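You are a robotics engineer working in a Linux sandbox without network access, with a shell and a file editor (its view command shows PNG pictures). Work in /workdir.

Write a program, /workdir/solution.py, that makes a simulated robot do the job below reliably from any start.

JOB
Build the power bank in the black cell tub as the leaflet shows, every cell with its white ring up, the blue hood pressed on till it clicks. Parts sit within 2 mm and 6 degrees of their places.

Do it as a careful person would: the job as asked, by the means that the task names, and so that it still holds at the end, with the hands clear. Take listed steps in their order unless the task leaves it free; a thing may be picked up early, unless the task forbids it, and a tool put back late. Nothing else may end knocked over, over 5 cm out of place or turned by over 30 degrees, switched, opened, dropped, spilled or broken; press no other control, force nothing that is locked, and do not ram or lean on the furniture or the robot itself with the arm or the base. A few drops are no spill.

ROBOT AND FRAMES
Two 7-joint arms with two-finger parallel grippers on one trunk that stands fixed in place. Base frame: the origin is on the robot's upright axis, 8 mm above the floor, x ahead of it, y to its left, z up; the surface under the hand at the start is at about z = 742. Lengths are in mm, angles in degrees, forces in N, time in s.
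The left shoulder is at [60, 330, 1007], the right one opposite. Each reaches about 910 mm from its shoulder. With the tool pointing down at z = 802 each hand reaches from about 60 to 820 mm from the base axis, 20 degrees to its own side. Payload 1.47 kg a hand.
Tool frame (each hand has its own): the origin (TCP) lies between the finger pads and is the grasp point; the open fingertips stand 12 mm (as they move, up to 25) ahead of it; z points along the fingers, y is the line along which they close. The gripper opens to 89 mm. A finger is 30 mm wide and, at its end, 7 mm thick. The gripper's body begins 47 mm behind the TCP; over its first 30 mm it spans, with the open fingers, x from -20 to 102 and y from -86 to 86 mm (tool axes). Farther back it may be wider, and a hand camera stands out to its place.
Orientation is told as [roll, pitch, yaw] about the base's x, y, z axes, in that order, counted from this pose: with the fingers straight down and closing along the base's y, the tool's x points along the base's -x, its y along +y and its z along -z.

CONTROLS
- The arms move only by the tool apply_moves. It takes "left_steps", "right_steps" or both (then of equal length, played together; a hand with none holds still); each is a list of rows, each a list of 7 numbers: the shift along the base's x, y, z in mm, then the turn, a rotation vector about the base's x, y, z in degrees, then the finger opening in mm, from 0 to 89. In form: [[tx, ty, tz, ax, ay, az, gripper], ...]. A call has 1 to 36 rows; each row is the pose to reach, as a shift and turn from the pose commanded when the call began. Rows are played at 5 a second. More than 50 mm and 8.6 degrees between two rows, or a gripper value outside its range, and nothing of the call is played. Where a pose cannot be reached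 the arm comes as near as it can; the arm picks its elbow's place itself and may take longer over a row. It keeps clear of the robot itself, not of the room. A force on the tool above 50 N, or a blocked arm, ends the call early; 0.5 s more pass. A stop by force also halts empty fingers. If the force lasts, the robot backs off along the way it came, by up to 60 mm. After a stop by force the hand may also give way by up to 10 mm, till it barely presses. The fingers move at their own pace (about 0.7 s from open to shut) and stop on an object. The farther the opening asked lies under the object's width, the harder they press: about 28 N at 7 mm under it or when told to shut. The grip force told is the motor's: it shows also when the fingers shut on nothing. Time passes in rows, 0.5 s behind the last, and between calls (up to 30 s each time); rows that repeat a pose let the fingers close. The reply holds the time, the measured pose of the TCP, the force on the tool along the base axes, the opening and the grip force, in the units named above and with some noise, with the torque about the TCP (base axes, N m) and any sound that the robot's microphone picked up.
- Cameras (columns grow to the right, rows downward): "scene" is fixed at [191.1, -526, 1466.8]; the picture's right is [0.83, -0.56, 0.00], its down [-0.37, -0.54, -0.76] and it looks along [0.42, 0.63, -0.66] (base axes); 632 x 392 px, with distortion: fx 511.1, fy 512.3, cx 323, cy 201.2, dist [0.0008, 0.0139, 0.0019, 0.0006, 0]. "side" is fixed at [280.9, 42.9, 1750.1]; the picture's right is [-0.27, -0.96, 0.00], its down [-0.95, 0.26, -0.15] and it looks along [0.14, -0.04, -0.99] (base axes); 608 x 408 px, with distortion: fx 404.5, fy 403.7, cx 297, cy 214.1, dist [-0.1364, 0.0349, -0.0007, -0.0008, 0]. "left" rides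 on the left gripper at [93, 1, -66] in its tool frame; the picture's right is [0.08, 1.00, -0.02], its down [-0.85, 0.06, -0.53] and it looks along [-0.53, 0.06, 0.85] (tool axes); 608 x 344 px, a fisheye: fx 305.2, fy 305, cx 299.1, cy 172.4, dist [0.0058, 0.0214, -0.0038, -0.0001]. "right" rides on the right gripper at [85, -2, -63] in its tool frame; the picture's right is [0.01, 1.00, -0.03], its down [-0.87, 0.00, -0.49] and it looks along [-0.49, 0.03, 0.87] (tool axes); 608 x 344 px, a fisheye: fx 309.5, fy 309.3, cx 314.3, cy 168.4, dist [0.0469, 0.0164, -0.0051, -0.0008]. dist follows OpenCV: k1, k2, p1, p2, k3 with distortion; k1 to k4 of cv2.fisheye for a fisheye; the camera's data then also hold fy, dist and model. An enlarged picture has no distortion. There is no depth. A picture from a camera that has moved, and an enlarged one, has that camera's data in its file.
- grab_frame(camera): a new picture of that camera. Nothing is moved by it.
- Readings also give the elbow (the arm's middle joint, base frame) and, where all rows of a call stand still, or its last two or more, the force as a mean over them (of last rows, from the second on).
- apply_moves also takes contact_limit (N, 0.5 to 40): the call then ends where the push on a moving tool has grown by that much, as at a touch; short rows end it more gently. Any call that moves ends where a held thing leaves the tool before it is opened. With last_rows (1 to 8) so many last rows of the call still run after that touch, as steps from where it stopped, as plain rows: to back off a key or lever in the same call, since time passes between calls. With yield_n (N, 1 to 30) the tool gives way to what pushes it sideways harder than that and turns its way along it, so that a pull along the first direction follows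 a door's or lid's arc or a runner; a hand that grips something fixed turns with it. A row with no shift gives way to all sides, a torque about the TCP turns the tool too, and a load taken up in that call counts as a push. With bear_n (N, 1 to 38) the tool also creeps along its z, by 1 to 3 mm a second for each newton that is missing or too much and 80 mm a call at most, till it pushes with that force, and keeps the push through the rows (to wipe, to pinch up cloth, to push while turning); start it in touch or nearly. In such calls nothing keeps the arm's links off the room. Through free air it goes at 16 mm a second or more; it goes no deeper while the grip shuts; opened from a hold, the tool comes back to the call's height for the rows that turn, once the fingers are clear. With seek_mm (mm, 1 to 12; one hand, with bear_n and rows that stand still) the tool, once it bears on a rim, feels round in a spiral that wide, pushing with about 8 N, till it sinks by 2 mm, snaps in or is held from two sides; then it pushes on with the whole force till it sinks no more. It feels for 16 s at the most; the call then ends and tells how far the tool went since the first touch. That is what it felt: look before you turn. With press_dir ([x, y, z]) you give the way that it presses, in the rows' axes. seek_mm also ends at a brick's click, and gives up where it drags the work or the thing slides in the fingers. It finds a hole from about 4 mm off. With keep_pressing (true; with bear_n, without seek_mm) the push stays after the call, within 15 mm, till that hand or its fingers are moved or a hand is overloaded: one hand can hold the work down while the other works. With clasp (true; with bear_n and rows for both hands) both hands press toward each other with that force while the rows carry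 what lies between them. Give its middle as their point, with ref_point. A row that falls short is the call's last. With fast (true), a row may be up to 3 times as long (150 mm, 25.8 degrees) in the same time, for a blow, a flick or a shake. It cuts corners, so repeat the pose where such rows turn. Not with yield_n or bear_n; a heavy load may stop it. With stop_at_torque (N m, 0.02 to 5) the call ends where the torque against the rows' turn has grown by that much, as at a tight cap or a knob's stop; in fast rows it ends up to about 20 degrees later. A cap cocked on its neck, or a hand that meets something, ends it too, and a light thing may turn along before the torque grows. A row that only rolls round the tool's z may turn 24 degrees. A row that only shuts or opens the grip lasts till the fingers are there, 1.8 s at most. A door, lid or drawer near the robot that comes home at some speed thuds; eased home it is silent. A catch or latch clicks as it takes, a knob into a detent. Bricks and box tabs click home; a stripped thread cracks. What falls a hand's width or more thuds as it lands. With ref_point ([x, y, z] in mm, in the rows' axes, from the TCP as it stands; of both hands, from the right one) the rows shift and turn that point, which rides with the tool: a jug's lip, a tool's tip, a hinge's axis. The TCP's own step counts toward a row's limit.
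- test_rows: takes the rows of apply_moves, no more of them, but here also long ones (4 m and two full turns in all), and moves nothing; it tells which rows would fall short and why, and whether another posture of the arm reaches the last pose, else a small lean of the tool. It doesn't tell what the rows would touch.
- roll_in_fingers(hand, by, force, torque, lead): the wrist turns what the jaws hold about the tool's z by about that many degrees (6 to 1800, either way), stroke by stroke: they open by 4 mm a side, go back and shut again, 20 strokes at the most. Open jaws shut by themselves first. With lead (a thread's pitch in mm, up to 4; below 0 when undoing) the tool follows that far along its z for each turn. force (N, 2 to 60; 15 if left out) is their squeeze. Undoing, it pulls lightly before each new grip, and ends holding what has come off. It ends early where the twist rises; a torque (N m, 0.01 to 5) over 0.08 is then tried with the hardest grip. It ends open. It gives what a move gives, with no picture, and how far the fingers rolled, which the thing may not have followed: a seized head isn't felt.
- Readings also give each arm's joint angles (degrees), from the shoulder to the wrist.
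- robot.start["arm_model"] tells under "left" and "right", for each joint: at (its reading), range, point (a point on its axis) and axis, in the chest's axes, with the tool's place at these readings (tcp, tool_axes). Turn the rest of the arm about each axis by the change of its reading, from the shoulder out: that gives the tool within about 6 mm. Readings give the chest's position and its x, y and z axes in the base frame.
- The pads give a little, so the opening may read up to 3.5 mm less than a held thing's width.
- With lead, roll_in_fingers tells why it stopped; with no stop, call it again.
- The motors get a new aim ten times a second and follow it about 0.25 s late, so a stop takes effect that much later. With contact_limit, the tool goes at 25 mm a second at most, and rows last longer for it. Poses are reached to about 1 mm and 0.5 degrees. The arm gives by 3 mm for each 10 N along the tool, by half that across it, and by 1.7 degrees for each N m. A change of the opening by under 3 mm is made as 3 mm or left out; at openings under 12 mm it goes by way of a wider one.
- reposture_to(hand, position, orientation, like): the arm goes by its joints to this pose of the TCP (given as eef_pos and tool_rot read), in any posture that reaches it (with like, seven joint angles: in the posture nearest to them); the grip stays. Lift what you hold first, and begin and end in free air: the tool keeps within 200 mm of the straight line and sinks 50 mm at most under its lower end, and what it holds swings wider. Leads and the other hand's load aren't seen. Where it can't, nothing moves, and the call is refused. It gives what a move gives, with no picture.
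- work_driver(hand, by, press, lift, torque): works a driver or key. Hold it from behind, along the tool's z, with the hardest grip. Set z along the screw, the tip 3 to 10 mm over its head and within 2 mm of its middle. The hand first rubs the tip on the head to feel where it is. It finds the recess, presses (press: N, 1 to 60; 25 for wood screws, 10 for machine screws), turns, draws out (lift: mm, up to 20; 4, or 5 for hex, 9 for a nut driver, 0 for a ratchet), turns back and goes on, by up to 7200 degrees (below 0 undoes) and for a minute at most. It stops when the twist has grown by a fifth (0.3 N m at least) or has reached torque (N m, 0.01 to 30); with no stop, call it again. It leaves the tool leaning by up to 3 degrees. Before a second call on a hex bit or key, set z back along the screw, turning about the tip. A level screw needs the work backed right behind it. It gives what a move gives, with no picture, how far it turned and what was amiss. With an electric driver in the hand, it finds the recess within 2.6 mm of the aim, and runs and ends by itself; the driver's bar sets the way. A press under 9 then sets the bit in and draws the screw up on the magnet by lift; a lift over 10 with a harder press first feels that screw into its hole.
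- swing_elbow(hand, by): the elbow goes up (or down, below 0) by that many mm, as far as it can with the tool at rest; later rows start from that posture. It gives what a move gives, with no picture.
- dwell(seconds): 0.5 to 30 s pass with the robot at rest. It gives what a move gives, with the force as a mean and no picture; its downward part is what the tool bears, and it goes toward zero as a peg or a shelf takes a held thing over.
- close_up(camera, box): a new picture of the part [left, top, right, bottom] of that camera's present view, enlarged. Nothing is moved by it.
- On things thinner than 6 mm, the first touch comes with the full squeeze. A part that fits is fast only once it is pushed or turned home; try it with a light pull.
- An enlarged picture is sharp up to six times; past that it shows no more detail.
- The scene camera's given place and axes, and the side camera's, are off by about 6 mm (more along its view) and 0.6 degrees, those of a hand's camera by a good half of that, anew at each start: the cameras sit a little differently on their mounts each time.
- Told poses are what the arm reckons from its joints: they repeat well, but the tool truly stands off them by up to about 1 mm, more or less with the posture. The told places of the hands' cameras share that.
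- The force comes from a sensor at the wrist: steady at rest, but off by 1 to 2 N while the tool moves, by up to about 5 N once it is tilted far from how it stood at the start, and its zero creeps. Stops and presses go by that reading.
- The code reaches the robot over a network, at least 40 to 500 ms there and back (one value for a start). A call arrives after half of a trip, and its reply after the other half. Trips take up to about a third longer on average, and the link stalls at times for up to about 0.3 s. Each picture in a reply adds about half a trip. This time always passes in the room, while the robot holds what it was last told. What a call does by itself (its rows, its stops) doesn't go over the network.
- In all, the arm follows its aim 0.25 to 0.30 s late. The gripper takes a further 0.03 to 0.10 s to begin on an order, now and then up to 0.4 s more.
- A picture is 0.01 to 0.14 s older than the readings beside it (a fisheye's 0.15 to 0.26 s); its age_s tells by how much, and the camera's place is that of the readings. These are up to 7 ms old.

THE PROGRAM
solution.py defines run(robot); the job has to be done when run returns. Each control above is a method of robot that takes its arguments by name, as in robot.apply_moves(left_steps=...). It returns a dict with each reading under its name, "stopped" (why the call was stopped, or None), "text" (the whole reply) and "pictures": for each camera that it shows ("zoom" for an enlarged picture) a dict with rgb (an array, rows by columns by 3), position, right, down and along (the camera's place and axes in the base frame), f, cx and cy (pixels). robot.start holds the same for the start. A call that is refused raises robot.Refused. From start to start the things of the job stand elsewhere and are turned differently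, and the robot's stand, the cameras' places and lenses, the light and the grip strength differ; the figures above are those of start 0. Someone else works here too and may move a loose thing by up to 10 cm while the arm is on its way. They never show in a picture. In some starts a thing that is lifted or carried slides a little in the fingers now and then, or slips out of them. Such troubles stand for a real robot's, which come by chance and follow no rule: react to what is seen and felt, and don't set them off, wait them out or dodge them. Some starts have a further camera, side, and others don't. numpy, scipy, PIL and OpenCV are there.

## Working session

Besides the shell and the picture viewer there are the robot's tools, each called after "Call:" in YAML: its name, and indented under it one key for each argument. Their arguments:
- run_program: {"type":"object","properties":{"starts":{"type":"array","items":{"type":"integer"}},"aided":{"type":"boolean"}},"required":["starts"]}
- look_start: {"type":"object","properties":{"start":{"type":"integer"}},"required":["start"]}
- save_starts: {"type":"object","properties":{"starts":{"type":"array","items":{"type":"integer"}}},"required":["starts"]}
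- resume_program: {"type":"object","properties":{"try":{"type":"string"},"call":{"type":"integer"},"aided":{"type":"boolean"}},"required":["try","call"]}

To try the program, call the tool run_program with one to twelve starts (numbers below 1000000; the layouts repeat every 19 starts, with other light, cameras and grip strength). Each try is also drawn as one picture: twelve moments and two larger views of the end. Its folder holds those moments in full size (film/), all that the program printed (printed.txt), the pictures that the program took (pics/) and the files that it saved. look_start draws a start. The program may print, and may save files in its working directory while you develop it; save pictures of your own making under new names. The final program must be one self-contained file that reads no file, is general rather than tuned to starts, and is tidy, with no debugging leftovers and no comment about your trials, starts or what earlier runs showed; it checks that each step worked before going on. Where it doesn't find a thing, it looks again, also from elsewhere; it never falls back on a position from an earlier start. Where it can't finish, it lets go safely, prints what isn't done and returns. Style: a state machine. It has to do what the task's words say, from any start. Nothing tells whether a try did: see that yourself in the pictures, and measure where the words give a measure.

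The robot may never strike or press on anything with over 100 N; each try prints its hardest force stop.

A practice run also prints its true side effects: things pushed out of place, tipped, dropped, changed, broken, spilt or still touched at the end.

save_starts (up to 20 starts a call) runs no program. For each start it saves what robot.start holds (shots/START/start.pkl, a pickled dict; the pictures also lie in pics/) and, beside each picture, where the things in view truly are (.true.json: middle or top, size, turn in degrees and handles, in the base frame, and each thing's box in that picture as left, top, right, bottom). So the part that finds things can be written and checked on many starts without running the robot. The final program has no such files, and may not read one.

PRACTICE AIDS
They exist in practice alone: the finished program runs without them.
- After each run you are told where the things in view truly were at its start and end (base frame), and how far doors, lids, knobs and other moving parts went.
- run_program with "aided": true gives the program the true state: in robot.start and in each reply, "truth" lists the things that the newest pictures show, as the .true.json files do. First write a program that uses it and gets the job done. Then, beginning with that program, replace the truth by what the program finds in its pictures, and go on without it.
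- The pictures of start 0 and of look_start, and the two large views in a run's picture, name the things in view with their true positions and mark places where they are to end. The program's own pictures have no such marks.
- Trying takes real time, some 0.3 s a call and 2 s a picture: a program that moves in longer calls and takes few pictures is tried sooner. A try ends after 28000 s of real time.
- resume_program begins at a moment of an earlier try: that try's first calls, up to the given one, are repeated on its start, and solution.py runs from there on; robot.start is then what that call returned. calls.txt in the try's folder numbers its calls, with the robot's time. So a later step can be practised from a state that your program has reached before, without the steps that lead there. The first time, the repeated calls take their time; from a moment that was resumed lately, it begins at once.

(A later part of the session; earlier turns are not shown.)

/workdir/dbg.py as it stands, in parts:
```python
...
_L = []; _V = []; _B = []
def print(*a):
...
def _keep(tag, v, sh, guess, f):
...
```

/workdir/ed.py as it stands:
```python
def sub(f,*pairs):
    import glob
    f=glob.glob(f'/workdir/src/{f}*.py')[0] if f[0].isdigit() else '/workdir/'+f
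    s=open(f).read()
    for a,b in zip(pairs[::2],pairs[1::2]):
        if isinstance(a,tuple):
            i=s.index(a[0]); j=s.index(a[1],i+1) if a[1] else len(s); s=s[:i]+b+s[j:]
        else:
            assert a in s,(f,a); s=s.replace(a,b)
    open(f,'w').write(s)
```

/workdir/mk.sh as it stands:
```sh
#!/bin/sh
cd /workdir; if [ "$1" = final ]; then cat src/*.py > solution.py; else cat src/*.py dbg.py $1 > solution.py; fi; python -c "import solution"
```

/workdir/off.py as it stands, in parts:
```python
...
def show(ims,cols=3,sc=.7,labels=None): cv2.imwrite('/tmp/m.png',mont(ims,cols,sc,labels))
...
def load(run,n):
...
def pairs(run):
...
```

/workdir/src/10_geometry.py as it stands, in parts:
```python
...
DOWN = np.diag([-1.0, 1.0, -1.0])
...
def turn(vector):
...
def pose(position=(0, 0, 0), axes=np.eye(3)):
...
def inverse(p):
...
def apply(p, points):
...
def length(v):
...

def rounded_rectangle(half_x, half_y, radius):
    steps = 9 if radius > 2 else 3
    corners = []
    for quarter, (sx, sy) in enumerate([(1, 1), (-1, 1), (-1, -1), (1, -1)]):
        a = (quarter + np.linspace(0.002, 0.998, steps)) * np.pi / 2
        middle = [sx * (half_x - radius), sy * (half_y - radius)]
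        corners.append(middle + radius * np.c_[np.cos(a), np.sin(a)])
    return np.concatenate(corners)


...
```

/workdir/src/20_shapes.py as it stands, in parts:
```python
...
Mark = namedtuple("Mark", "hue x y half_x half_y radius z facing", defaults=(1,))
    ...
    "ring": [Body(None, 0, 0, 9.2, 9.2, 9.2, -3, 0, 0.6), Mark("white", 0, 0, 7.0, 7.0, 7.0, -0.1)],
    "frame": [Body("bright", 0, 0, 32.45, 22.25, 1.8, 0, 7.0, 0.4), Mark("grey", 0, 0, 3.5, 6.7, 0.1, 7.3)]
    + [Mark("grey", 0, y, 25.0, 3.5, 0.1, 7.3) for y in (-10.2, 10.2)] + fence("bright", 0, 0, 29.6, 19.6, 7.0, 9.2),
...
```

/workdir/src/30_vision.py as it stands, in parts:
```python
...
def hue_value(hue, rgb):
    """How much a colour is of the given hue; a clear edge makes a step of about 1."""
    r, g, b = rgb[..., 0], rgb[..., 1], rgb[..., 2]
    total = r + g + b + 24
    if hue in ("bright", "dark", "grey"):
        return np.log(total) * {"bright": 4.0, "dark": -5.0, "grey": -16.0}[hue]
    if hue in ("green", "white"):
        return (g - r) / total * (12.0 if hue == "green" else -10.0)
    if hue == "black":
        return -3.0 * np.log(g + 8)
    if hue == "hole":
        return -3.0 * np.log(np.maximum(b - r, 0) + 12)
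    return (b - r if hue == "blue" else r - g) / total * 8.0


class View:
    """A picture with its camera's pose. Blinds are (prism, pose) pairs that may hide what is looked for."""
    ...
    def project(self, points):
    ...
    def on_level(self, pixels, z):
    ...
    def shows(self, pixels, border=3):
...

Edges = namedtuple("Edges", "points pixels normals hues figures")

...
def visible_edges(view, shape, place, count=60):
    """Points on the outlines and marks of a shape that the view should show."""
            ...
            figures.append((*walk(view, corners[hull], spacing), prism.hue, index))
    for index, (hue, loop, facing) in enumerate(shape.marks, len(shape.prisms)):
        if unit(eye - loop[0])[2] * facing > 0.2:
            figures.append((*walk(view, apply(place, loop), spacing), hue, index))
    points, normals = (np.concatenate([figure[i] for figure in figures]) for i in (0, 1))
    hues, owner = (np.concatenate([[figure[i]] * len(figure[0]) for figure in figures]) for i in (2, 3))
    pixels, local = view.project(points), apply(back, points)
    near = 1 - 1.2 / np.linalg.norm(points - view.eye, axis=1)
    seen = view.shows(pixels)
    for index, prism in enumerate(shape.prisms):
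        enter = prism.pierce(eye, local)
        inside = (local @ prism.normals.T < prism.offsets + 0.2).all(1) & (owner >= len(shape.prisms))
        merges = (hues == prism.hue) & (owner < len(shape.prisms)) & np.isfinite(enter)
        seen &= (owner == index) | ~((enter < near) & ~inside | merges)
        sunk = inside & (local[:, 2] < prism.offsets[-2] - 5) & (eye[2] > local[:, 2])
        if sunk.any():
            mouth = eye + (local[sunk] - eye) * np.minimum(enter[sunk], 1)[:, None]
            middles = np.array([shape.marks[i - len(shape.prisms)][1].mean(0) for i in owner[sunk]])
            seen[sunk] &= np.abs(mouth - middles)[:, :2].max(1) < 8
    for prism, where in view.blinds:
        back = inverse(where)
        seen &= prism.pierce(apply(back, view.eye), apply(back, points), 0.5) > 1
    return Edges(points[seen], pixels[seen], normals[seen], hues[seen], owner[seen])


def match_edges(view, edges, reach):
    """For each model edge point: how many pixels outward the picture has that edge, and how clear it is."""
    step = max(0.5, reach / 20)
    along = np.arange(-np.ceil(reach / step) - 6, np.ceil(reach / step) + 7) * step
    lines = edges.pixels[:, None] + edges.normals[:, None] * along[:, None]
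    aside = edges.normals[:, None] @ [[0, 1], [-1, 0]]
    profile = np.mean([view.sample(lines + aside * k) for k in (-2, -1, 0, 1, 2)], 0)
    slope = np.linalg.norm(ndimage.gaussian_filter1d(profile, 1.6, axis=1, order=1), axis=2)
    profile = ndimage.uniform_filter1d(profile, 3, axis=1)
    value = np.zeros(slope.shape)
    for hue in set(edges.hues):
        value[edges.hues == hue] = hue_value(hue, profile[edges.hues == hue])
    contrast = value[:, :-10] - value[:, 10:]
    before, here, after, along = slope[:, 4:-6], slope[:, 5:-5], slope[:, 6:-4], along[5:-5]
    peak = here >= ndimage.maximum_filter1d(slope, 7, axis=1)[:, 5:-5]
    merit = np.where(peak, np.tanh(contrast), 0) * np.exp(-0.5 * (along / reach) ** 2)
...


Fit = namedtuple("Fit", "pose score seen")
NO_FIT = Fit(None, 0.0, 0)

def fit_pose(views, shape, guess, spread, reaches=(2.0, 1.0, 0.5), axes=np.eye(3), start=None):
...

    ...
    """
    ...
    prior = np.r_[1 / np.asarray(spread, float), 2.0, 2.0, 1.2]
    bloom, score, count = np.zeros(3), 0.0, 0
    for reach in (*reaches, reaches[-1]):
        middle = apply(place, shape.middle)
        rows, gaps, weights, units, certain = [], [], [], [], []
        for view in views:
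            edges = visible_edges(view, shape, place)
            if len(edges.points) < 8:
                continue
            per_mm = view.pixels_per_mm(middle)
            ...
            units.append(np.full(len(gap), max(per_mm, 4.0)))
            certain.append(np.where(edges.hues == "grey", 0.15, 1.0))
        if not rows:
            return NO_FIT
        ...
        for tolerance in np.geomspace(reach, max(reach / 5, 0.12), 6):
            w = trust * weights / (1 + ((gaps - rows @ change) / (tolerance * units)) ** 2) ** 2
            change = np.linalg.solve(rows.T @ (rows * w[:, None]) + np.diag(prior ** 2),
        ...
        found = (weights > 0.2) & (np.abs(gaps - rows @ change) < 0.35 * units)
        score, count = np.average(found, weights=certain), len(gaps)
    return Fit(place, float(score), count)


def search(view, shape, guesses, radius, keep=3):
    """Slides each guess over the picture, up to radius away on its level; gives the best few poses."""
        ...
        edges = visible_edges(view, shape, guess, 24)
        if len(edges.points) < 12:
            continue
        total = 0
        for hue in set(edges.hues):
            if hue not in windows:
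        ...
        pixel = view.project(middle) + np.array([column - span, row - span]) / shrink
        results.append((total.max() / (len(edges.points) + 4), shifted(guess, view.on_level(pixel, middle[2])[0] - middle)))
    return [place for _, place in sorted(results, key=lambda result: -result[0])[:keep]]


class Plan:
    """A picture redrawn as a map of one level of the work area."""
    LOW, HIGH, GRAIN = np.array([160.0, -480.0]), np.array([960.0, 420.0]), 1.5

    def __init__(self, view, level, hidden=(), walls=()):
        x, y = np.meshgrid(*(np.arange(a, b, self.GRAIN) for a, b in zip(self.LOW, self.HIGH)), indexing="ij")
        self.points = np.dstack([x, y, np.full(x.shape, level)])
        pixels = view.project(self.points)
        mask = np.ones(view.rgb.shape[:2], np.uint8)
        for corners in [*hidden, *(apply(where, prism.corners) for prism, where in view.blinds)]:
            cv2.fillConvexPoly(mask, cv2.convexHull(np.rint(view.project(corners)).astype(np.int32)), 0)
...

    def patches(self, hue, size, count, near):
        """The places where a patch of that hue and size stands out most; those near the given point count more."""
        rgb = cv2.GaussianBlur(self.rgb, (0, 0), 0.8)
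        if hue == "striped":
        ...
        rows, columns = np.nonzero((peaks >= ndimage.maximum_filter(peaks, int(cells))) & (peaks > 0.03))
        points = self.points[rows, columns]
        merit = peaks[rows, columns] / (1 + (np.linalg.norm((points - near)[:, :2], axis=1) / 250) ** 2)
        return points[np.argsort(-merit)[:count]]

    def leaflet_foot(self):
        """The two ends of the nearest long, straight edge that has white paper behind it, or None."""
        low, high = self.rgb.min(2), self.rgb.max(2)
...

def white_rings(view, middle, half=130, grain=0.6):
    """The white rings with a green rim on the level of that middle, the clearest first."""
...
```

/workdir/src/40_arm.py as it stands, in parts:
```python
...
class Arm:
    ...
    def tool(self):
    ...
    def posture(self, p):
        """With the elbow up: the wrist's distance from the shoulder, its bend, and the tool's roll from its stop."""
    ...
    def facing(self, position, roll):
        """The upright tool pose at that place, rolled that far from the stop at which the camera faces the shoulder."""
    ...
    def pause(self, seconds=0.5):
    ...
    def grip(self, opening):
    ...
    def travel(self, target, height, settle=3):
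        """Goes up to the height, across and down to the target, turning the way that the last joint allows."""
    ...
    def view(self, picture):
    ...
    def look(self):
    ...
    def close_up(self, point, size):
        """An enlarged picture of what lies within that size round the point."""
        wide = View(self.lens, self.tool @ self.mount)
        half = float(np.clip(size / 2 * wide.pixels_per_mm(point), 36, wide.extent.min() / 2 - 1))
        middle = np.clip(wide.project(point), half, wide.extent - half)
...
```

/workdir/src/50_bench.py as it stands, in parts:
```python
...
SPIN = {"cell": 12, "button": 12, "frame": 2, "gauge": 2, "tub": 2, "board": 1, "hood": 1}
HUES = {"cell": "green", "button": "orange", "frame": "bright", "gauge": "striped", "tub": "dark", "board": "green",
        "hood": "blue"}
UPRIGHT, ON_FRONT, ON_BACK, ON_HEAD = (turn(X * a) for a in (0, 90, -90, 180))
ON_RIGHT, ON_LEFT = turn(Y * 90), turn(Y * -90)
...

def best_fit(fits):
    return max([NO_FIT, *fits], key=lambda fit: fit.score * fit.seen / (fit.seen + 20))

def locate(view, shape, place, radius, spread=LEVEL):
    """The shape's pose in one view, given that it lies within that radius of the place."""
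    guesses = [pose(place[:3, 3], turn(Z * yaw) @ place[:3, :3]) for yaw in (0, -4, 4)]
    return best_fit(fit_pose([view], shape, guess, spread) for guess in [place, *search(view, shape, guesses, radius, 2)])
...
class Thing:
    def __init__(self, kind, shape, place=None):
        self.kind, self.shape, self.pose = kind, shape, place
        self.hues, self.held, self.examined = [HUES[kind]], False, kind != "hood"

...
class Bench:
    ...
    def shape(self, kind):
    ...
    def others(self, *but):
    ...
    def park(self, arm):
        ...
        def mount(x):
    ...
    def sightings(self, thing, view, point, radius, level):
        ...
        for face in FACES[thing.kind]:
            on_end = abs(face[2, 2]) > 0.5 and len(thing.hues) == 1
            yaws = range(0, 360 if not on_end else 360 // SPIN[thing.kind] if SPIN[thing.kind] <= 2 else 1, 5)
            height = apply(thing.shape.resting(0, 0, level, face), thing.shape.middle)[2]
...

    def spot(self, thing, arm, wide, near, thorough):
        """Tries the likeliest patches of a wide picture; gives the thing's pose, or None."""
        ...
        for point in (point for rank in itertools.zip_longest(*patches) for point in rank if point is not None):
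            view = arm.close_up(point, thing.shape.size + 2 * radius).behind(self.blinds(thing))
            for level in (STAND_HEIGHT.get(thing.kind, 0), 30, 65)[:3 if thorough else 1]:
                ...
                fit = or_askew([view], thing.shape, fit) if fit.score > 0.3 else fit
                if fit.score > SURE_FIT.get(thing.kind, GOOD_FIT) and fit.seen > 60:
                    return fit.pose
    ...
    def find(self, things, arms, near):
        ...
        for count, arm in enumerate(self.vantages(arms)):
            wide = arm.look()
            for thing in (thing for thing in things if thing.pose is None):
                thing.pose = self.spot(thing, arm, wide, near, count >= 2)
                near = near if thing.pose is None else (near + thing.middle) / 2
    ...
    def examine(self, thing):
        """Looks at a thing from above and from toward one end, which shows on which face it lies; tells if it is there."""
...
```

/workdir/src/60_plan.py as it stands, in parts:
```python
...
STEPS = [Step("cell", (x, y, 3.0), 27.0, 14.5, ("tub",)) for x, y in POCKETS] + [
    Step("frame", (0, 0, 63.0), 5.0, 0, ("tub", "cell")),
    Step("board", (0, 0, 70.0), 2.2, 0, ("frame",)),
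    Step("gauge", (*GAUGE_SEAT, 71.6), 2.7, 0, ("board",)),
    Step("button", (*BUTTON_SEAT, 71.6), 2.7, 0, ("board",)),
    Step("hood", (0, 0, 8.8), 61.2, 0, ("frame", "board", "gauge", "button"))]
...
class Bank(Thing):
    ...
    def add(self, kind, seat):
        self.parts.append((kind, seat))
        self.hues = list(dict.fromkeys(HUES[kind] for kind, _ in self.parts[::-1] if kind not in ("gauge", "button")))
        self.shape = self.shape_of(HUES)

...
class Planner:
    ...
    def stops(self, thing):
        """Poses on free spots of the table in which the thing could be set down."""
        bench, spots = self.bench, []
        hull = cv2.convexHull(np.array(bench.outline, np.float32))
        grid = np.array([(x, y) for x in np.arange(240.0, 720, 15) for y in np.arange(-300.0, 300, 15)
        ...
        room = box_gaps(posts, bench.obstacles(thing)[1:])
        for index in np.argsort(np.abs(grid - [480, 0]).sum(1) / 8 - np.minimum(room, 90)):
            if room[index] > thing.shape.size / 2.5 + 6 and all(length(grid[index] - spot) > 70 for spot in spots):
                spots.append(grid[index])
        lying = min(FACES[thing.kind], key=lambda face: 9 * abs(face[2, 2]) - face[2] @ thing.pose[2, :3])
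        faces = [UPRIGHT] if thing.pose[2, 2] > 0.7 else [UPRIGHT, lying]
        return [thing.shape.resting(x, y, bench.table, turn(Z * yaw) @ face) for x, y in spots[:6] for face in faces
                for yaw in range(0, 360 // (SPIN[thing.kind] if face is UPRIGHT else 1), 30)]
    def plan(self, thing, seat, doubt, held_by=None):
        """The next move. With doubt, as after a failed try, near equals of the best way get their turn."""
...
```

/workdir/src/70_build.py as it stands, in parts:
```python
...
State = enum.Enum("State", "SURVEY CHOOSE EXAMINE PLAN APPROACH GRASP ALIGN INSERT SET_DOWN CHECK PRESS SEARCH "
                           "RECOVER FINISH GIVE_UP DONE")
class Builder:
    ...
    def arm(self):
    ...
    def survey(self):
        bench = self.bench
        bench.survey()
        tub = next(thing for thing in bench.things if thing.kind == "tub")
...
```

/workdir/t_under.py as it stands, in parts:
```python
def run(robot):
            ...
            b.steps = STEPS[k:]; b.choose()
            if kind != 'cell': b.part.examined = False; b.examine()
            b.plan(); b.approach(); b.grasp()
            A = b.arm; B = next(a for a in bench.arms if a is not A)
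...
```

View /tmp/m.png

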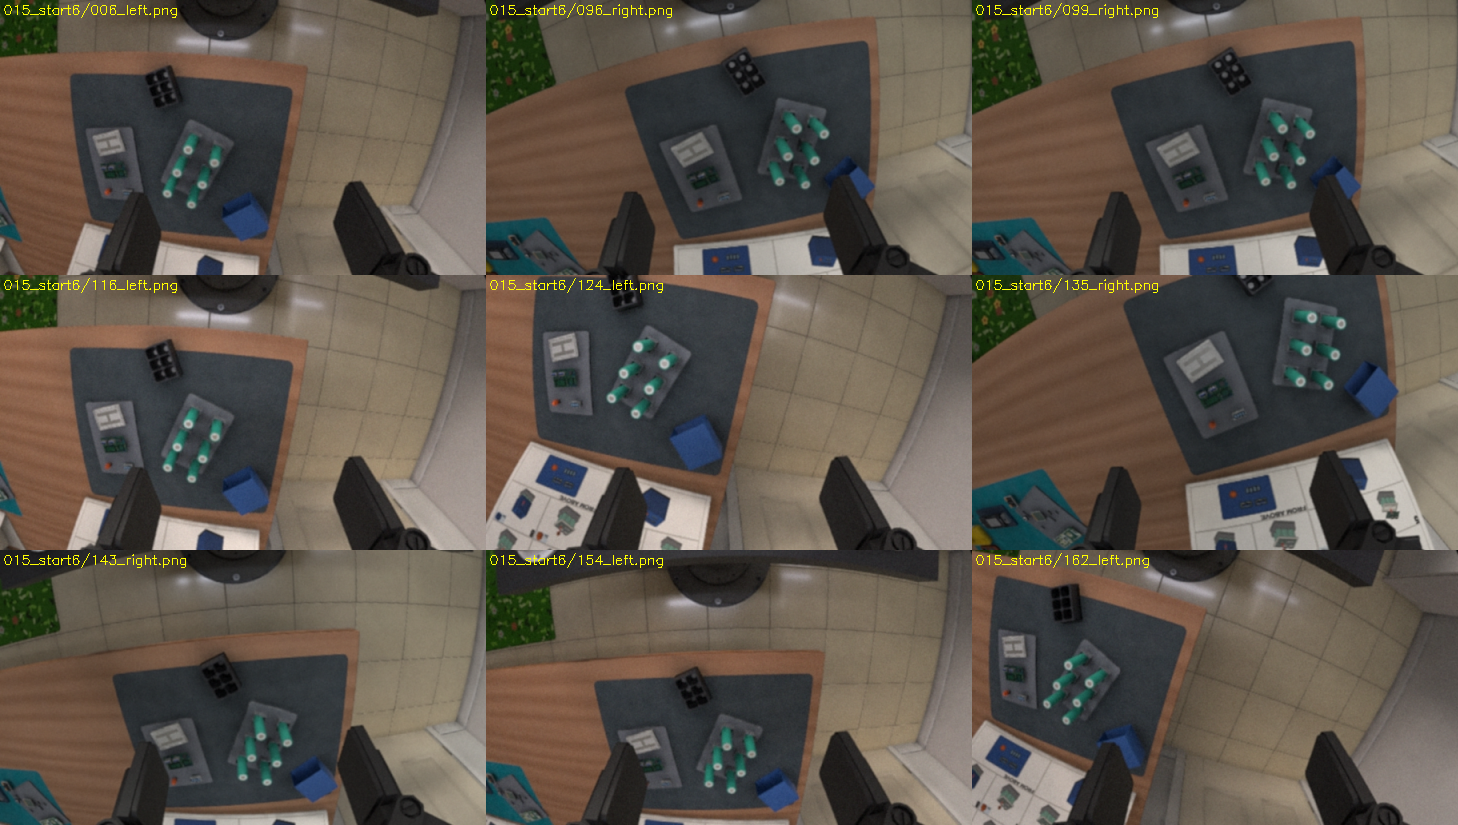

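```bash
cd /workdir && python - <<'E'
from ed import sub
sub('30',
'''    if hue in ("bright", "dark", "grey"):
        return np.log(total) * {"bright": 4.0, "dark": -5.0, "grey": -16.0}[hue]''',
'''    if hue in ("bright", "dark", "faint"):
        return np.log(total) * {"bright": 4.0, "dark": -5.0, "faint": 12.0}[hue]''',
'Edges = namedtuple("Edges", "points pixels normals hues figures")','Edges = namedtuple("Edges", "points pixels normals hues hidden")',
'''    seen = view.shows(pixels)
    for index, prism in enumerate(shape.prisms):
        enter''','''    seen = np.ones(len(points), bool)
    for index, prism in enumerate(shape.prisms):
        enter''',
'''    for prism, where in view.blinds:
        back = inverse(where)''','''    facing = seen.sum()
    seen &= view.shows(pixels)
    for prism, where in view.blinds:
        back = inverse(where)''',
'hues[seen], owner[seen])','hues[seen], facing - seen.sum())',
'''    contrast = value[:, :-10] - value[:, 10:]
''','''    contrast = value[:, :-10] - value[:, 10:]
    contrast[edges.hues == "faint"] = np.abs(contrast[edges.hues == "faint"])
''',
'''Fit = namedtuple("Fit", "pose score seen")
NO_FIT = Fit(None, 0.0, 0)''','''Fit = namedtuple("Fit", "pose score seen hidden")
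NO_FIT = Fit(None, 0.0, 0, 1)''',
'''    bloom, score, count = np.zeros(3), 0.0, 0
''','''    bloom, fit = np.zeros(3), NO_FIT
''',
'''        rows, gaps, weights, units, certain = [], [], [], [], []
''','''        rows, gaps, weights, units, certain, hidden = [], [], [], [], [], 0
''',
'''            edges = visible_edges(view, shape, place)
            if len(edges.points) < 8:''','''            edges = visible_edges(view, shape, place)
            hidden += edges.hidden
            if len(edges.points) < 8:''',
'np.where(edges.hues == "grey", 0.15, 1.0)','np.where(edges.hues == "faint", 0.2, 1.0)',
'w = trust * weights / (1','w = trust * weights * certain / (1',
'''        score, count = np.average(found, weights=certain), len(gaps)
    return Fit(place, float(score), count)''','''        fit = Fit(place, float(np.average(found, weights=certain)), int(certain.sum()), hidden / (hidden + len(gaps)))
    return fit''',
'''        if len(edges.points) < 12:
            continue
        total = 0
        for hue in set(edges.hues):''','''        clear = (edges.hues != "faint").sum()
        if clear < 12:
            continue
        total = 0
        for hue in set(edges.hues) - {"faint"}:''',
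'total.max() / (len(edges.points) + 4)','total.max() / (clear + 10)',
('class Plan:','        pixels = view.project(self.points)'),'''class Plan:
    """A picture redrawn as a map of one level of the work area."""
    LOW, HIGH, GRAIN = np.array([160.0, -480.0]), np.array([960.0, 420.0]), 1.2

    def __init__(self, view, level, hidden=(), walls=()):
        reach = view.on_level(np.mgrid[0:1:3j, 0:1:3j].reshape(2, -1).T * view.extent, level)[:, :2]
        low, high = np.clip(reach.min(0), self.LOW, self.HIGH - 20), np.clip(reach.max(0), self.LOW + 20, self.HIGH)
        x, y = np.meshgrid(*(np.arange(a, b, self.GRAIN) for a, b in zip(low, high)), indexing="ij")
        self.points = np.dstack([x, y, np.full(x.shape, level)])
''',
('    def patches(self, hue, size, count, near):','        rgb = cv2.Gauss'),'''    def patches(self, hue, size):
        """The places where a patch of that hue and size stands out, each with how much it does."""
''',
('        points = self.points[rows, columns]\n','\n    def leaflet_foot'),'''        return zip(self.points[rows, columns], peaks[rows, columns])
''')
sub('20','Mark("grey"','Mark("faint"')
sub('50',
('HUES = {','UPRIGHT, ON'),'''HUES = {"cell": ["green"], "button": ["orange"], "frame": ["bright"], "gauge": ["striped", "bright"], "tub": ["dark"],
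        "board": ["green"], "hood": ["blue"]}
''',
('def best_fit','\n\ndef locate'),'''def evidence(fit):
    """Ranks fits: the edges found count for one, and those missed against it."""
    return (fit.score - 0.4) * (fit.seen if fit.score > 0.4 else 1)


def best_fit(fits):
    return max([NO_FIT, *fits], key=evidence)
''',
'''        self.hues, self.held, self.examined = [HUES[kind]], False, kind != "hood"''',
'''        self.hues, self.spin, self.held, self.examined = HUES[kind], SPIN[kind], False, place is not None''',
'''            on_end = abs(face[2, 2]) > 0.5 and len(thing.hues) == 1
            yaws = range(0, 360 if not on_end else 360 // SPIN[thing.kind] if SPIN[thing.kind] <= 2 else 1, 5)''',
'''            yaws = range(0, 360 if abs(face[2, 2]) < 0.99 else 360 // thing.spin if thing.spin <= 2 else 1, 5)''',
('    def spot(self','            view = arm.close_up(point, thing.shape.size + 2'),'''    def likely_places(self, thing, views, near, thorough):
        """Where the views show the clearest patches of the thing's hues; those near the given point count more."""
        known = [other.corners for other in self.others(thing) if not thorough or other.kind == thing.kind]
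        plans = [Plan(view, self.table + min(thing.shape.height / 2 + 8, 30), known, self.leaflet) for view in views]
        places = []
        for hue in thing.hues:
            patches = [patch for plan in plans for patch in plan.patches(hue, min(thing.shape.size * 0.8, 75))]
            patches.sort(key=lambda patch: -patch[1] / (1 + (length((patch[0] - near)[:2]) / 200) ** 2))
            places.append(spaced([point for point, _ in patches], thing.shape.size / 3, 5))
        return [point for rank in itertools.zip_longest(*places) for point in rank if point is not None]

    def spot(self, thing, arm, views, near, thorough):
        """Looks closer at the likeliest places; gives the thing's pose, or None."""
        radius = 9 + thing.shape.size / 4
        for point in self.likely_places(thing, views, near, thorough):
''',
'and fit.seen > 60:','and fit.seen > 50 and fit.hidden < 0.45:',
'''            wide = arm.look()
            for thing in (thing for thing in things if thing.pose is None):
                thing.pose = self.spot(thing, arm, wide, near, count >= 2)''','''            views = [arm.look()] + [arm.close_up([x, y, self.table], 270) for x in (350, 590) for y in (-240, 0, 240)]
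            for thing in (thing for thing in things if thing.pose is None):
                thing.pose = self.spot(thing, arm, views, near, count >= 2)''')
sub('10','def rounded_rectangle','''def spaced(points, gap, count):
    """The first few of the points that keep that gap from each other."""
    chosen = []
    for point in points:
        if len(chosen) < count and all(length(point - other) > gap for other in chosen):
            chosen.append(point)
    return chosen


def rounded_rectangle''')
sub('60','''        self.hues = list(dict.fromkeys(HUES[kind] for kind, _ in self.parts[::-1] if kind not in ("gauge", "button")))
''','''        kinds = [kind for kind, _ in self.parts if kind not in ("gauge", "button")]
        self.hues = list(dict.fromkeys(HUES[kind][0] for kind in kinds[::-1]))
        self.spin = SPIN["tub"] if len(kinds) == 1 else 1
''',
'        bench, spots = self.bench, []\n','        bench = self.bench\n',
('        for index in np.argsort(np.abs(grid','        lying = min'),'''        order = np.argsort(np.abs(grid - [480, 0]).sum(1) / 8 - np.minimum(room, 90))
        spots = spaced(grid[order][room[order] > thing.shape.size / 2.5 + 6], 70, 6)
''','spots[:6]','spots')
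sub('40','''        wide = View(self.lens, self.tool @ self.mount)
''','''        wide, point = View(self.lens, self.tool @ self.mount), np.asarray(point)
''')
sub('t_under.py',"            if kind != 'cell': b.part.examined = False; b.examine()\n","            if kind != 'cell': b.examine()\n")
E
./mk.sh t_under.py
```

```text
(no output)
```

Call:
run_program:
  starts: [6]
  aided: true

```text
start 6: the program ran to its end; ended at 7 s after 5 calls; force stops 0; side effects: none; picture: runs/016_start6/film.png
truly, at the start (base frame, mm): black cell tub middle [386.0, -47.0, 756.0], turned 22.0 degrees; green round cell middle [489.0, 51.0, 778.0], turned 169.0 degrees; green round cell middle [471.0, 9.0, 779.0], turned -57.0 degrees; green round cell middle [531.0, 33.0, 778.0], turned -90.0 degrees; green round cell middle [513.0, -9.0, 778.0], turned 143.0 degrees; green round cell middle [573.0, 15.0, 778.0], turned -49.0 degrees; green round cell middle [555.0, -27.0, 778.0], turned -17.0 degrees; white contact frame middle [496.0, -159.0, 752.0], turned 106.0 degrees; power board middle [552.0, -153.0, 760.0], turned 101.0 degrees; charge gauge middle [599.0, -125.0, 759.0], turned -84.0 degrees; orange push button middle [603.0, -173.0, 761.0], turned -102.0 degrees; blue hood middle [625.0, 117.0, 765.0], turned 126.0 degrees; grey cell rack middle [522.0, 12.0, 751.0], turned -113.0 degrees; grey board rest middle [547.0, -154.0, 748.0], turned -84.0 degrees
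truly, at the end (base frame, mm): black cell tub middle [386.0, -47.0, 756.0], turned 22.0 degrees; green round cell middle [489.0, 51.0, 778.0], turned 169.0 degrees; green round cell middle [471.0, 9.0, 779.0], turned -57.0 degrees; green round cell middle [531.0, 33.0, 778.0], turned -90.0 degrees; green round cell middle [513.0, -9.0, 778.0], turned 143.0 degrees; green round cell middle [573.0, 15.0, 778.0], turned -49.0 degrees; green round cell middle [555.0, -27.0, 778.0], turned -17.0 degrees; white contact frame middle [496.0, -159.0, 752.0], turned 106.0 degrees; power board middle [552.0, -153.0, 760.0], turned 101.0 degrees; charge gauge middle [599.0, -125.0, 759.0], turned -84.0 degrees; orange push button middle [603.0, -173.0, 761.0], turned -102.0 degrees; blue hood middle [625.0, 117.0, 765.0], turned 126.0 degrees; grey cell rack middle [522.0, 12.0, 751.0], turned -113.0 degrees; grey board rest middle [547.0, -154.0, 748.0], turned -84.0 degrees
Traceback (most recent call last):
  File "solution.py", line 1600, in run
    b.survey(); bench = b.bench
    ~~~~~~~~^^
  File "solution.py", line 1581, in g
    r = f(self)
  File "solution.py", line 1346, in survey
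    bench.survey()
    ~~~~~~~~~~~~^^
  File "solution.py", line 1049, in survey
    rings = [Thing("cell", self.shape("ring"), pose(top)) for top in self.find_rack()]
                                                                     ~~~~~~~~~~~~~~^^
  File "solution.py", line 864, in find_rack
    for point in Plan(arm.look(), level - 25).patches("green", 130, 3, arm.tool[:3, 3]):
                 ~~~~~~~~~~~~~~~~~~~~~~~~~~~~~~~~~~~~^^^^^^^^^^^^^^^^^^^^^^^^^^^^^^^^^^
TypeError: Plan.patches() takes 3 positional arguments but 5 were given
```

```bash
cd /workdir && python - <<'E'
from ed import sub
sub('30','def white_rings','''def clearest_patches(plans, hue, size, near, count):
    """Where the plans show the clearest patches of that hue and size; those near the given point count more."""
    patches = [patch for plan in plans for patch in plan.patches(hue, size)]
    patches.sort(key=lambda patch: -patch[1] / (1 + (length((patch[0] - near)[:2]) / 220) ** 2))
    return spaced([point for point, _ in patches], size / 2.5, count)


def white_rings''')
sub('50','''Plan(arm.look(), level - 25).patches("green", 130, 3, arm.tool[:3, 3])''','''clearest_patches([Plan(arm.look(), level - 25)], "green", 130, arm.tool[:3, 3], 3)''',
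('        places = []\n        for hue in thing.hues','        return [point for rank'),'''        places = [clearest_patches(plans, hue, min(thing.shape.size * 0.8, 75), near, 5) for hue in thing.hues]
''')
E
./mk.sh t_under.py
```

```text
(no output)
```

Call:
run_program:
  starts: [6]
  aided: true

```text
start 6: the program ran to its end; ended at 160 s after 151 calls; force stops 0; side effects: none; picture: runs/017_start6/film.png
truly, at the start (base frame, mm): black cell tub middle [386.0, -47.0, 756.0], turned 22.0 degrees; green round cell middle [489.0, 51.0, 778.0], turned 169.0 degrees; green round cell middle [471.0, 9.0, 779.0], turned -57.0 degrees; green round cell middle [531.0, 33.0, 778.0], turned -90.0 degrees; green round cell middle [513.0, -9.0, 778.0], turned 143.0 degrees; green round cell middle [573.0, 15.0, 778.0], turned -49.0 degrees; green round cell middle [555.0, -27.0, 778.0], turned -17.0 degrees; white contact frame middle [496.0, -159.0, 752.0], turned 106.0 degrees; power board middle [552.0, -153.0, 760.0], turned 101.0 degrees; charge gauge middle [599.0, -125.0, 759.0], turned -84.0 degrees; orange push button middle [603.0, -173.0, 761.0], turned -102.0 degrees; blue hood middle [625.0, 117.0, 765.0], turned 126.0 degrees; grey cell rack middle [522.0, 12.0, 751.0], turned -113.0 degrees; grey board rest middle [547.0, -154.0, 748.0], turned -84.0 degrees
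truly, at the end (base frame, mm): black cell tub middle [386.0, -47.0, 756.0], turned 22.0 degrees; green round cell middle [489.0, 51.0, 779.0], turned 169.0 degrees; green round cell middle [471.0, 9.0, 779.0], turned -52.0 degrees; green round cell middle [531.0, 33.0, 778.0], turned -90.0 degrees; green round cell middle [513.0, -9.0, 778.0], turned 143.0 degrees; green round cell middle [573.0, 15.0, 778.0], turned -49.0 degrees; green round cell middle [555.0, -27.0, 778.0], turned -17.0 degrees; white contact frame middle [496.0, -159.0, 752.0], turned 106.0 degrees; power board middle [552.0, -153.0, 760.0], turned 101.0 degrees; charge gauge middle [599.0, -125.0, 759.0], turned -84.0 degrees; orange push button middle [603.0, -173.0, 761.0], turned -102.0 degrees; blue hood middle [625.0, 117.0, 765.0], turned 126.0 degrees; grey cell rack middle [522.0, 12.0, 751.0], turned -113.0 degrees; grey board rest middle [547.0, -154.0, 748.0], turned -84.0 degrees; leaflet middle [838.0, -60.0, 879.0], turned -96.0 degrees
Traceback (most recent call last):
  File "solution.py", line 1619, in run
    b.plan(); b.approach(); b.grasp()
                            ~~~~~~~^^
  File "solution.py", line 1584, in g
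    r = f(self)
  File "solution.py", line 1404, in grasp
    arm.line(shifted(tool, 25 * Z), stride=8)
    ~~~~~~~~^^^^^^^^^^^^^^^^^^^^^^^^^^^^^^^^^
  File "solution.py", line 659, in line
    return self.play(path[1:] + [path[-1]] * settle, **options)
           ~~~~~~~~~^^^^^^^^^^^^^^^^^^^^^^^^^^^^^^^^^^^^^^^^^^^
  File "solution.py", line 1570, in _play2
    try: return _play(self, path, **o)
                ~~~~~^^^^^^^^^^^^^^^^^
  File "solution.py", line 641, in play
    raise Slipped()
<run_path>.Slipped
```

```bash
cd /workdir && grep "rec" runs/017_start6/log.txt | awk '{printf "%s |", $0}' | sed 's/  */ /g'; echo; grep REACH runs/017_start6/log.txt | head -2 | cut -c1-600; awk '/^GRASP/,0' runs/017_start6/log.txt | head -6 | cut -c1-200
```

```text
 v2 rec hood[589. 112.] 0.78 144 | v3 rec hood[626. 140.] 0.76 184 | v4 rec tub[629. 46.] 0.11 427 | v5 rec tub[517. 25.] 0.12 273 | v6 rec tub[385. -46.] 0.66 554 | v7 rec frame[ 495. -157.] 0.98 200 | v8 rec board[ 558. -154.] 0.94 458 | v9 rec button[ 606. -175.] 1.00 74 | v10 rec gauge[ 604. -127.] 0.99 345 |Traceback (most recent call last): |
REACH left 40 60 0 1 [565, 572, 579, 586, 593, 600, 607, 614, 621, 628, 635, 642, 649, 656, 663, 670, 677, 684, 691, 698, 705, 712, 719, 726, 733, 740, 747, 754, 761, 768, 775, 782] left hand would fall short: row 12, 13, 14, 15, 16, 17, 18, 19, 20, 21, 22, 23, 24, 25, 26, 27, 28, 29, 30, 31, 32, 33 (row 12: joint 1 at its end (1 is at the shoulder); short by 4.0 mm and 0.0 degrees; no clear posture reaches the last pose from here)
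REACH left 40 60 30 2 [583, 460, 467, 474, 481, 488, 495, 502, 509, 516, 523, 530, 537, 544, 551, 558, 565, 572, 579, 586, 593, 600, 607, 614, 621, 628, 635, 642, 649, 656, 663, 670] left hand would fall short: row 29, 30, 31, 32, 33, 34 (row 29: joint 1 at its end (1 is at the shoulder); short by 4.0 mm and 0.0 degrees; no clear posture reaches the last pose from here)
GRASP cell right t=152 cpu=11
     mv [ 0.18 -0.41 -0.29] [-0.14  0.04  0.  ] F [ 0.2  0.1 -0.2] w 28.8 
     mv [ 0.08 -0.31 -0.29] [-0.09 -0.05 -0.1 ] F [0.2 0.3 0. ] w 28.8 4 
     mv [ 0.07 -0.28 -0.26] [-0.08 -0.04  0.01] F [0.2 0.1 0.2] w 17.2 
     mv [ 0.18 -0.21  0.21] [-0.09 -0.05  0.  ] F [-0.1  0.2 -0.2] w 9.7 stopped in row 4 (right hand): the held thing left the tool; 
Traceback (most recent call last):
```

```bash
cd /workdir && python - <<'E'
import re
for l in open('runs/017_start6/log.txt'):
    if l.startswith('REACH'):
        w=l.split(); n0=int(w[5]); st=eval(l[l.index('['):l.index(']')+1]); m=re.search(r'row (\d+).*\(row \d+: ([^(;]*).*?short by ([\d.]+)',l)
        print(w[1:5], (st[int(m[1])-n0-1]-float(m[3]), m[2]) if m else None, end=' ; ')
E
```

```text
['left', '40', '60', '0'] (631.0, 'joint 1 at its end ') ; ['left', '40', '60', '30'] (631.0, 'joint 1 at its end ') ; ['left', '40', '120', '0'] (631.0, 'joint 1 at its end ') ; ['left', '40', '120', '30'] (631.0, 'joint 1 at its end ') ; ['left', '40', '240', '0'] (633.0, 'joint 1 at its end ') ; ['left', '40', '240', '30'] (631.0, 'joint 1 at its end ') ; ['left', '100', '60', '0'] (632.0, 'joint 1 at its end ') ; ['left', '100', '60', '30'] (631.0, 'joint 1 at its end ') ; ['left', '100', '120', '0'] (632.0, 'joint 1 at its end ') ; ['left', '100', '120', '30'] (631.0, 'joint 1 at its end ') ; ['left', '100', '240', '0'] (633.0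, 'joint 1 at its end ') ; ['left', '100', '240', '30'] (632.0, 'joint 1 at its end ') ; ['left', '200', '60', '0'] (634.0, 'joint 1 at its end ') ; ['left', '200', '60', '30'] (632.0, 'joint 1 at its end ') ; ['left', '200', '120', '0'] (634.0, 'joint 1 at its end ') ; ['left', '200', '120', '30'] (632.0, 'joint 1 at its end ') ; ['left', '200', '240', '0'] (636.0, 'joint 1 at its end ') ; ['left', '200', '240', '30'] (632.0, 'joint 1 at its end ') ; ['right', '40', '60', '0'] (649.0, 'the arm is stretched') ; ['right', '40', '60', '30'] (648.0, 'the arm is stretched') ; ['right', '40', '120', '0'] (649.0, 'the arm is stretched') ; ['right', '40', '120', '30'] (648.0, 'the arm is stretched') ; ['right', '40', '240', '0'] (648.0, 'the arm is stretched') ; ['right', '40', '240', '30'] (648.0, 'the arm is stretched') ; ['right', '100', '60', '0'] (648.0, 'the arm is stretched') ; ['right', '100', '60', '30'] (648.0, 'the arm is stretched') ; ['right', '100', '120', '0'] (648.0, 'the arm is stretched') ; ['right', '100', '120', '30'] (648.0, 'the arm is stretched') ; ['right', '100', '240', '0'] (648.0, 'the arm is stretched') ; ['right', '100', '240', '30'] (647.0, 'the arm is stretched') ; ['right', '200', '60', '0'] (648.0, 'the arm is stretched') ; ['right', '200', '60', '30'] (648.0, 'the arm is stretched') ; ['right', '200', '120', '0'] (648.0, 'the arm is stretched') ; ['right', '200', '120', '30'] (648.0, 'the arm is stretched') ; ['right', '200', '240', '0'] (648.0, 'the arm is stretched') ; ['right', '200', '240', '30'] (648.0, 'the arm is stretched') ; 
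```

```bash
cd /workdir && python - <<'E'
from ed import sub
sub('40','(640 - stretch) / 70','(self.span - stretch) / 60',
'''        self.heard = ""

''','''        self.heard, self.span = "", 625.0

''',
'''                if options:
                    return True
''','''                if options:
                    return True
                if not stopped and self.posture(tool)[0] > self.span - 40:
                    self.span = min(self.span, self.posture(tool)[0] - 8)
''')
E
cat > t_under.py <<'E'

def _show(b):
    bench = b.bench; robot = b.arm.robot
    A = b.arm; B = next(a for a in bench.arms if a is not A)
    spot = b.planner.stops(b.part)[0][:3, 3]
    P = np.array([430, 0, bench.table + 260])
    A.travel(pose(P, turn(X * -80 * A.side) @ turn(Z * -90 * A.side) @ DOWN), bench.high)
    mid = apply(A.tool @ b.hold, b.part.shape.middle)
    for lean in (55, 30):
        R = turn(X * lean * A.side) @ turn(Z * -90 * A.side) @ DOWN
        cam = R @ B.mount[:3, 3]; along = R @ B.mount[:3, 2]
        try:
            B.travel(pose(mid - along * 230 - cam, R), bench.high)
            v = B.close_up(mid, b.part.shape.size + 25); _keep('under', v, b.part.shape, A.tool @ b.hold, NO_FIT)
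        except Blocked as e: print('blocked', e)
    bench.park(B)
    A.travel(pose([*spot[:2], bench.table + 125], A.aim[:3, :3]), bench.high)
    A.holding, A.load, b.part.held = False, [], False; A.grip(89); A.pause(2)
    A.travel(A.facing([*spot[:2], bench.table + 260], 150), bench.high)
    r = robot.grab_frame(camera=A.name)
    print('LANDED', b.part.kind, [(t['name'], t['centre'], t['tilt'], t['foot_top_z']) for t in r['truth'] if t.get('tilt') and 'leaflet' not in t['name']], 'from', spot)
    b.part.pose = pose(spot); b.steps.pop(0)
    return State.CHOOSE
Builder.align = _show
def run(robot):
    b = Builder(robot); b.now = ''; _B.append(b); b.steps = STEPS[5:10]
    try: b.run()
    except Exception: print(traceback.format_exc())
    builtins.print(_L[-1][-900:])
E
./mk.sh t_under.py
```

```text
(no output)
```

Call:
run_program:
  starts: [1]
  aided: true

```text
start 1: the program ran to its end; ended at 480 s after 314 calls; force stops 2, the hardest at 54 N; side effects: pb cell is still touched; pb cell is still touched; pb board is still touched; picture: runs/018_start1/film.png
truly, at the start (base frame, mm): black cell tub middle [416.0, -33.0, 758.0], turned 63.0 degrees; green round cell middle [380.0, 147.0, 781.0], turned 29.0 degrees; green round cell middle [383.0, 100.0, 781.0], turned 118.0 degrees; green round cell middle [427.0, 150.0, 781.0], turned -97.0 degrees; green round cell middle [430.0, 103.0, 781.0], turned 174.0 degrees; green round cell middle [474.0, 153.0, 781.0], turned 91.0 degrees; green round cell middle [477.0, 106.0, 781.0], turned -61.0 degrees; white contact frame middle [462.0, -110.0, 753.0], turned 70.0 degrees; power board middle [510.0, -149.0, 762.0], turned -115.0 degrees; charge gauge middle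 [565.0, -147.0, 760.0], turned -115.0 degrees; orange push button middle [542.0, -195.0, 762.0], turned -115.0 degrees; blue hood middle [662.0, 3.0, 767.0], turned -149.0 degrees; grey cell rack middle [428.0, 126.0, 753.0], turned -86.0 degrees; grey board rest middle [505.0, -147.0, 749.0], turned -115.0 degrees
truly, at the end (base frame, mm): black cell tub middle [416.0, -33.0, 758.0], turned 63.0 degrees; green round cell middle [381.0, 145.0, 781.0], turned 28.0 degrees; green round cell middle [560.0, 70.0, 752.0], turned 130.0 degrees; green round cell middle [429.0, 148.0, 781.0], turned -97.0 degrees; green round cell middle [431.0, 101.0, 781.0], turned 173.0 degrees; green round cell middle [475.0, 150.0, 781.0], turned 83.0 degrees; green round cell middle [482.0, 107.0, 782.0], turned -82.0 degrees; white contact frame middle [550.0, 112.0, 747.0], turned 38.0 degrees; power board middle [482.0, 7.0, 876.0], turned 85.0 degrees; charge gauge middle [565.0, -147.0, 760.0], turned -115.0 degrees; orange push button middle [542.0, -195.0, 762.0], turned -115.0 degrees; blue hood middle [662.0, 3.0, 767.0], turned -149.0 degrees; grey cell rack middle [430.0, 124.0, 753.0], turned -87.0 degrees; grey board rest middle [505.0, -147.0, 749.0], turned -115.0 degrees; leaflet middle [851.0, -69.0, 882.0], turned -81.0 degrees
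Not done: board, gauge, button - the arm fell short
```

```bash
cd /workdir && R=runs/018_start1; grep "LANDED\|under\|blocked\|Setback" $R/log.txt | uniq | cut -c1-200 | head -30;  python mont.py /tmp/m.png 4 0.6 $(grep "under" $R/log.txt | awk 'NR<=2 || NR%2==1' | (head -4; ) | awk -v R=$R '{printf "%s/v%03d.jpg ", R, substr($1,2)}') $(grep "under" $R/log.txt | tail -4 | awk -v R=$R '{printf "%s/v%03d.jpg ", R, substr($1,2)}')
```

```text
   v10 under 0.00 0
   v11 under 0.00 0
LANDED cell [('green round cell', [555.0, 77.0, 752.0], 90, [741.0, 763.0]), ('blue hood', [662.0, 3.0, 767.0], 90, [743.0, 791.0])] from [525.     0.   743.45]
   v16 under 0.00 0
   v17 under 0.00 0
LANDED frame [('green round cell', [560.0, 70.0, 752.0], 90, [739.0, 765.0]), ('blue hood', [662.0, 3.0, 767.0], 90, [743.0, 791.0])] from [600.   120.   743.45]
   v22 under 0.00 0
   v23 under 0.00 0
Setback: the arm fell short
   v24 under 0.00 0
   v25 under 0.00 0
Setback: the arm fell short
   v26 under 0.00 0
   v27 under 0.00 0
Setback: the arm fell short
   v28 under 0.00 0
   v29 under 0.00 0
Setback: stopped in row 11 (left hand): the force on the tool passed its limit at 53 N (the readings are from after the stop); the commanded pose is now the measured one
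   v30 under 0.00 0
   v31 under 0.00 0
Setback: stopped in row 10 (left hand): the force on the tool passed its limit at 54 N (the readings are from after the stop); the commanded pose is now the measured one
   v32 under 0.00 0
   v33 under 0.00 0
Setback: the arm fell short
   v34 under 0.00 0
   v35 under 0.00 0
Setback: the arm fell short
   v36 under 0.00 0
   v37 under 0.00 0
Setback: the arm fell short
```

View /tmp/m.png

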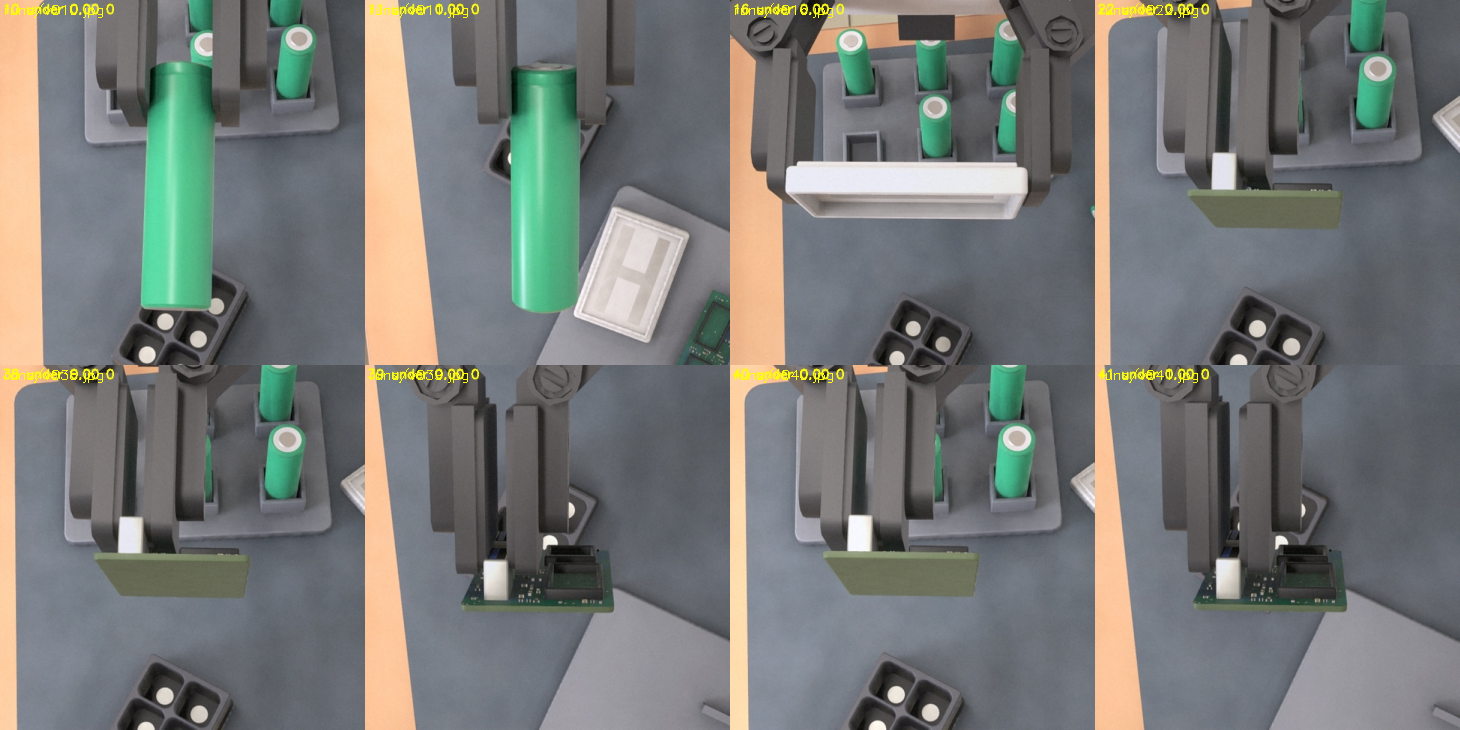

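```bash
cd /workdir && cat > a.py <<'E'
from off import *
ims=[]
for run,n in (('014_start3',55),('014_start3',57),('014_start3',61)):
    v,S,g,P=load(run,n); im=v.rgb[...,::-1]; lo,hi=np.percentile(im,[60,99.9]); ims.append(np.clip((im-lo)/(hi-lo)*255,0,255).astype(np.uint8)[60:540,60:560])
for run in ('014_start0','014_start3','018_start1'):
    n=[p for p in pairs(run) if p[0]=='APPROACH' and p[1]=='frame'][0][5]
    v,S,g,P=load(run,n); im=v.rgb[...,::-1]; lo,hi=np.percentile(im,[60,99.9]); ims.append(np.clip((im-lo)/(hi-lo)*255,0,255).astype(np.uint8)[60:540,60:560])
show(ims,3,1.0)
E
python a.py
```

```text
(no output)
```

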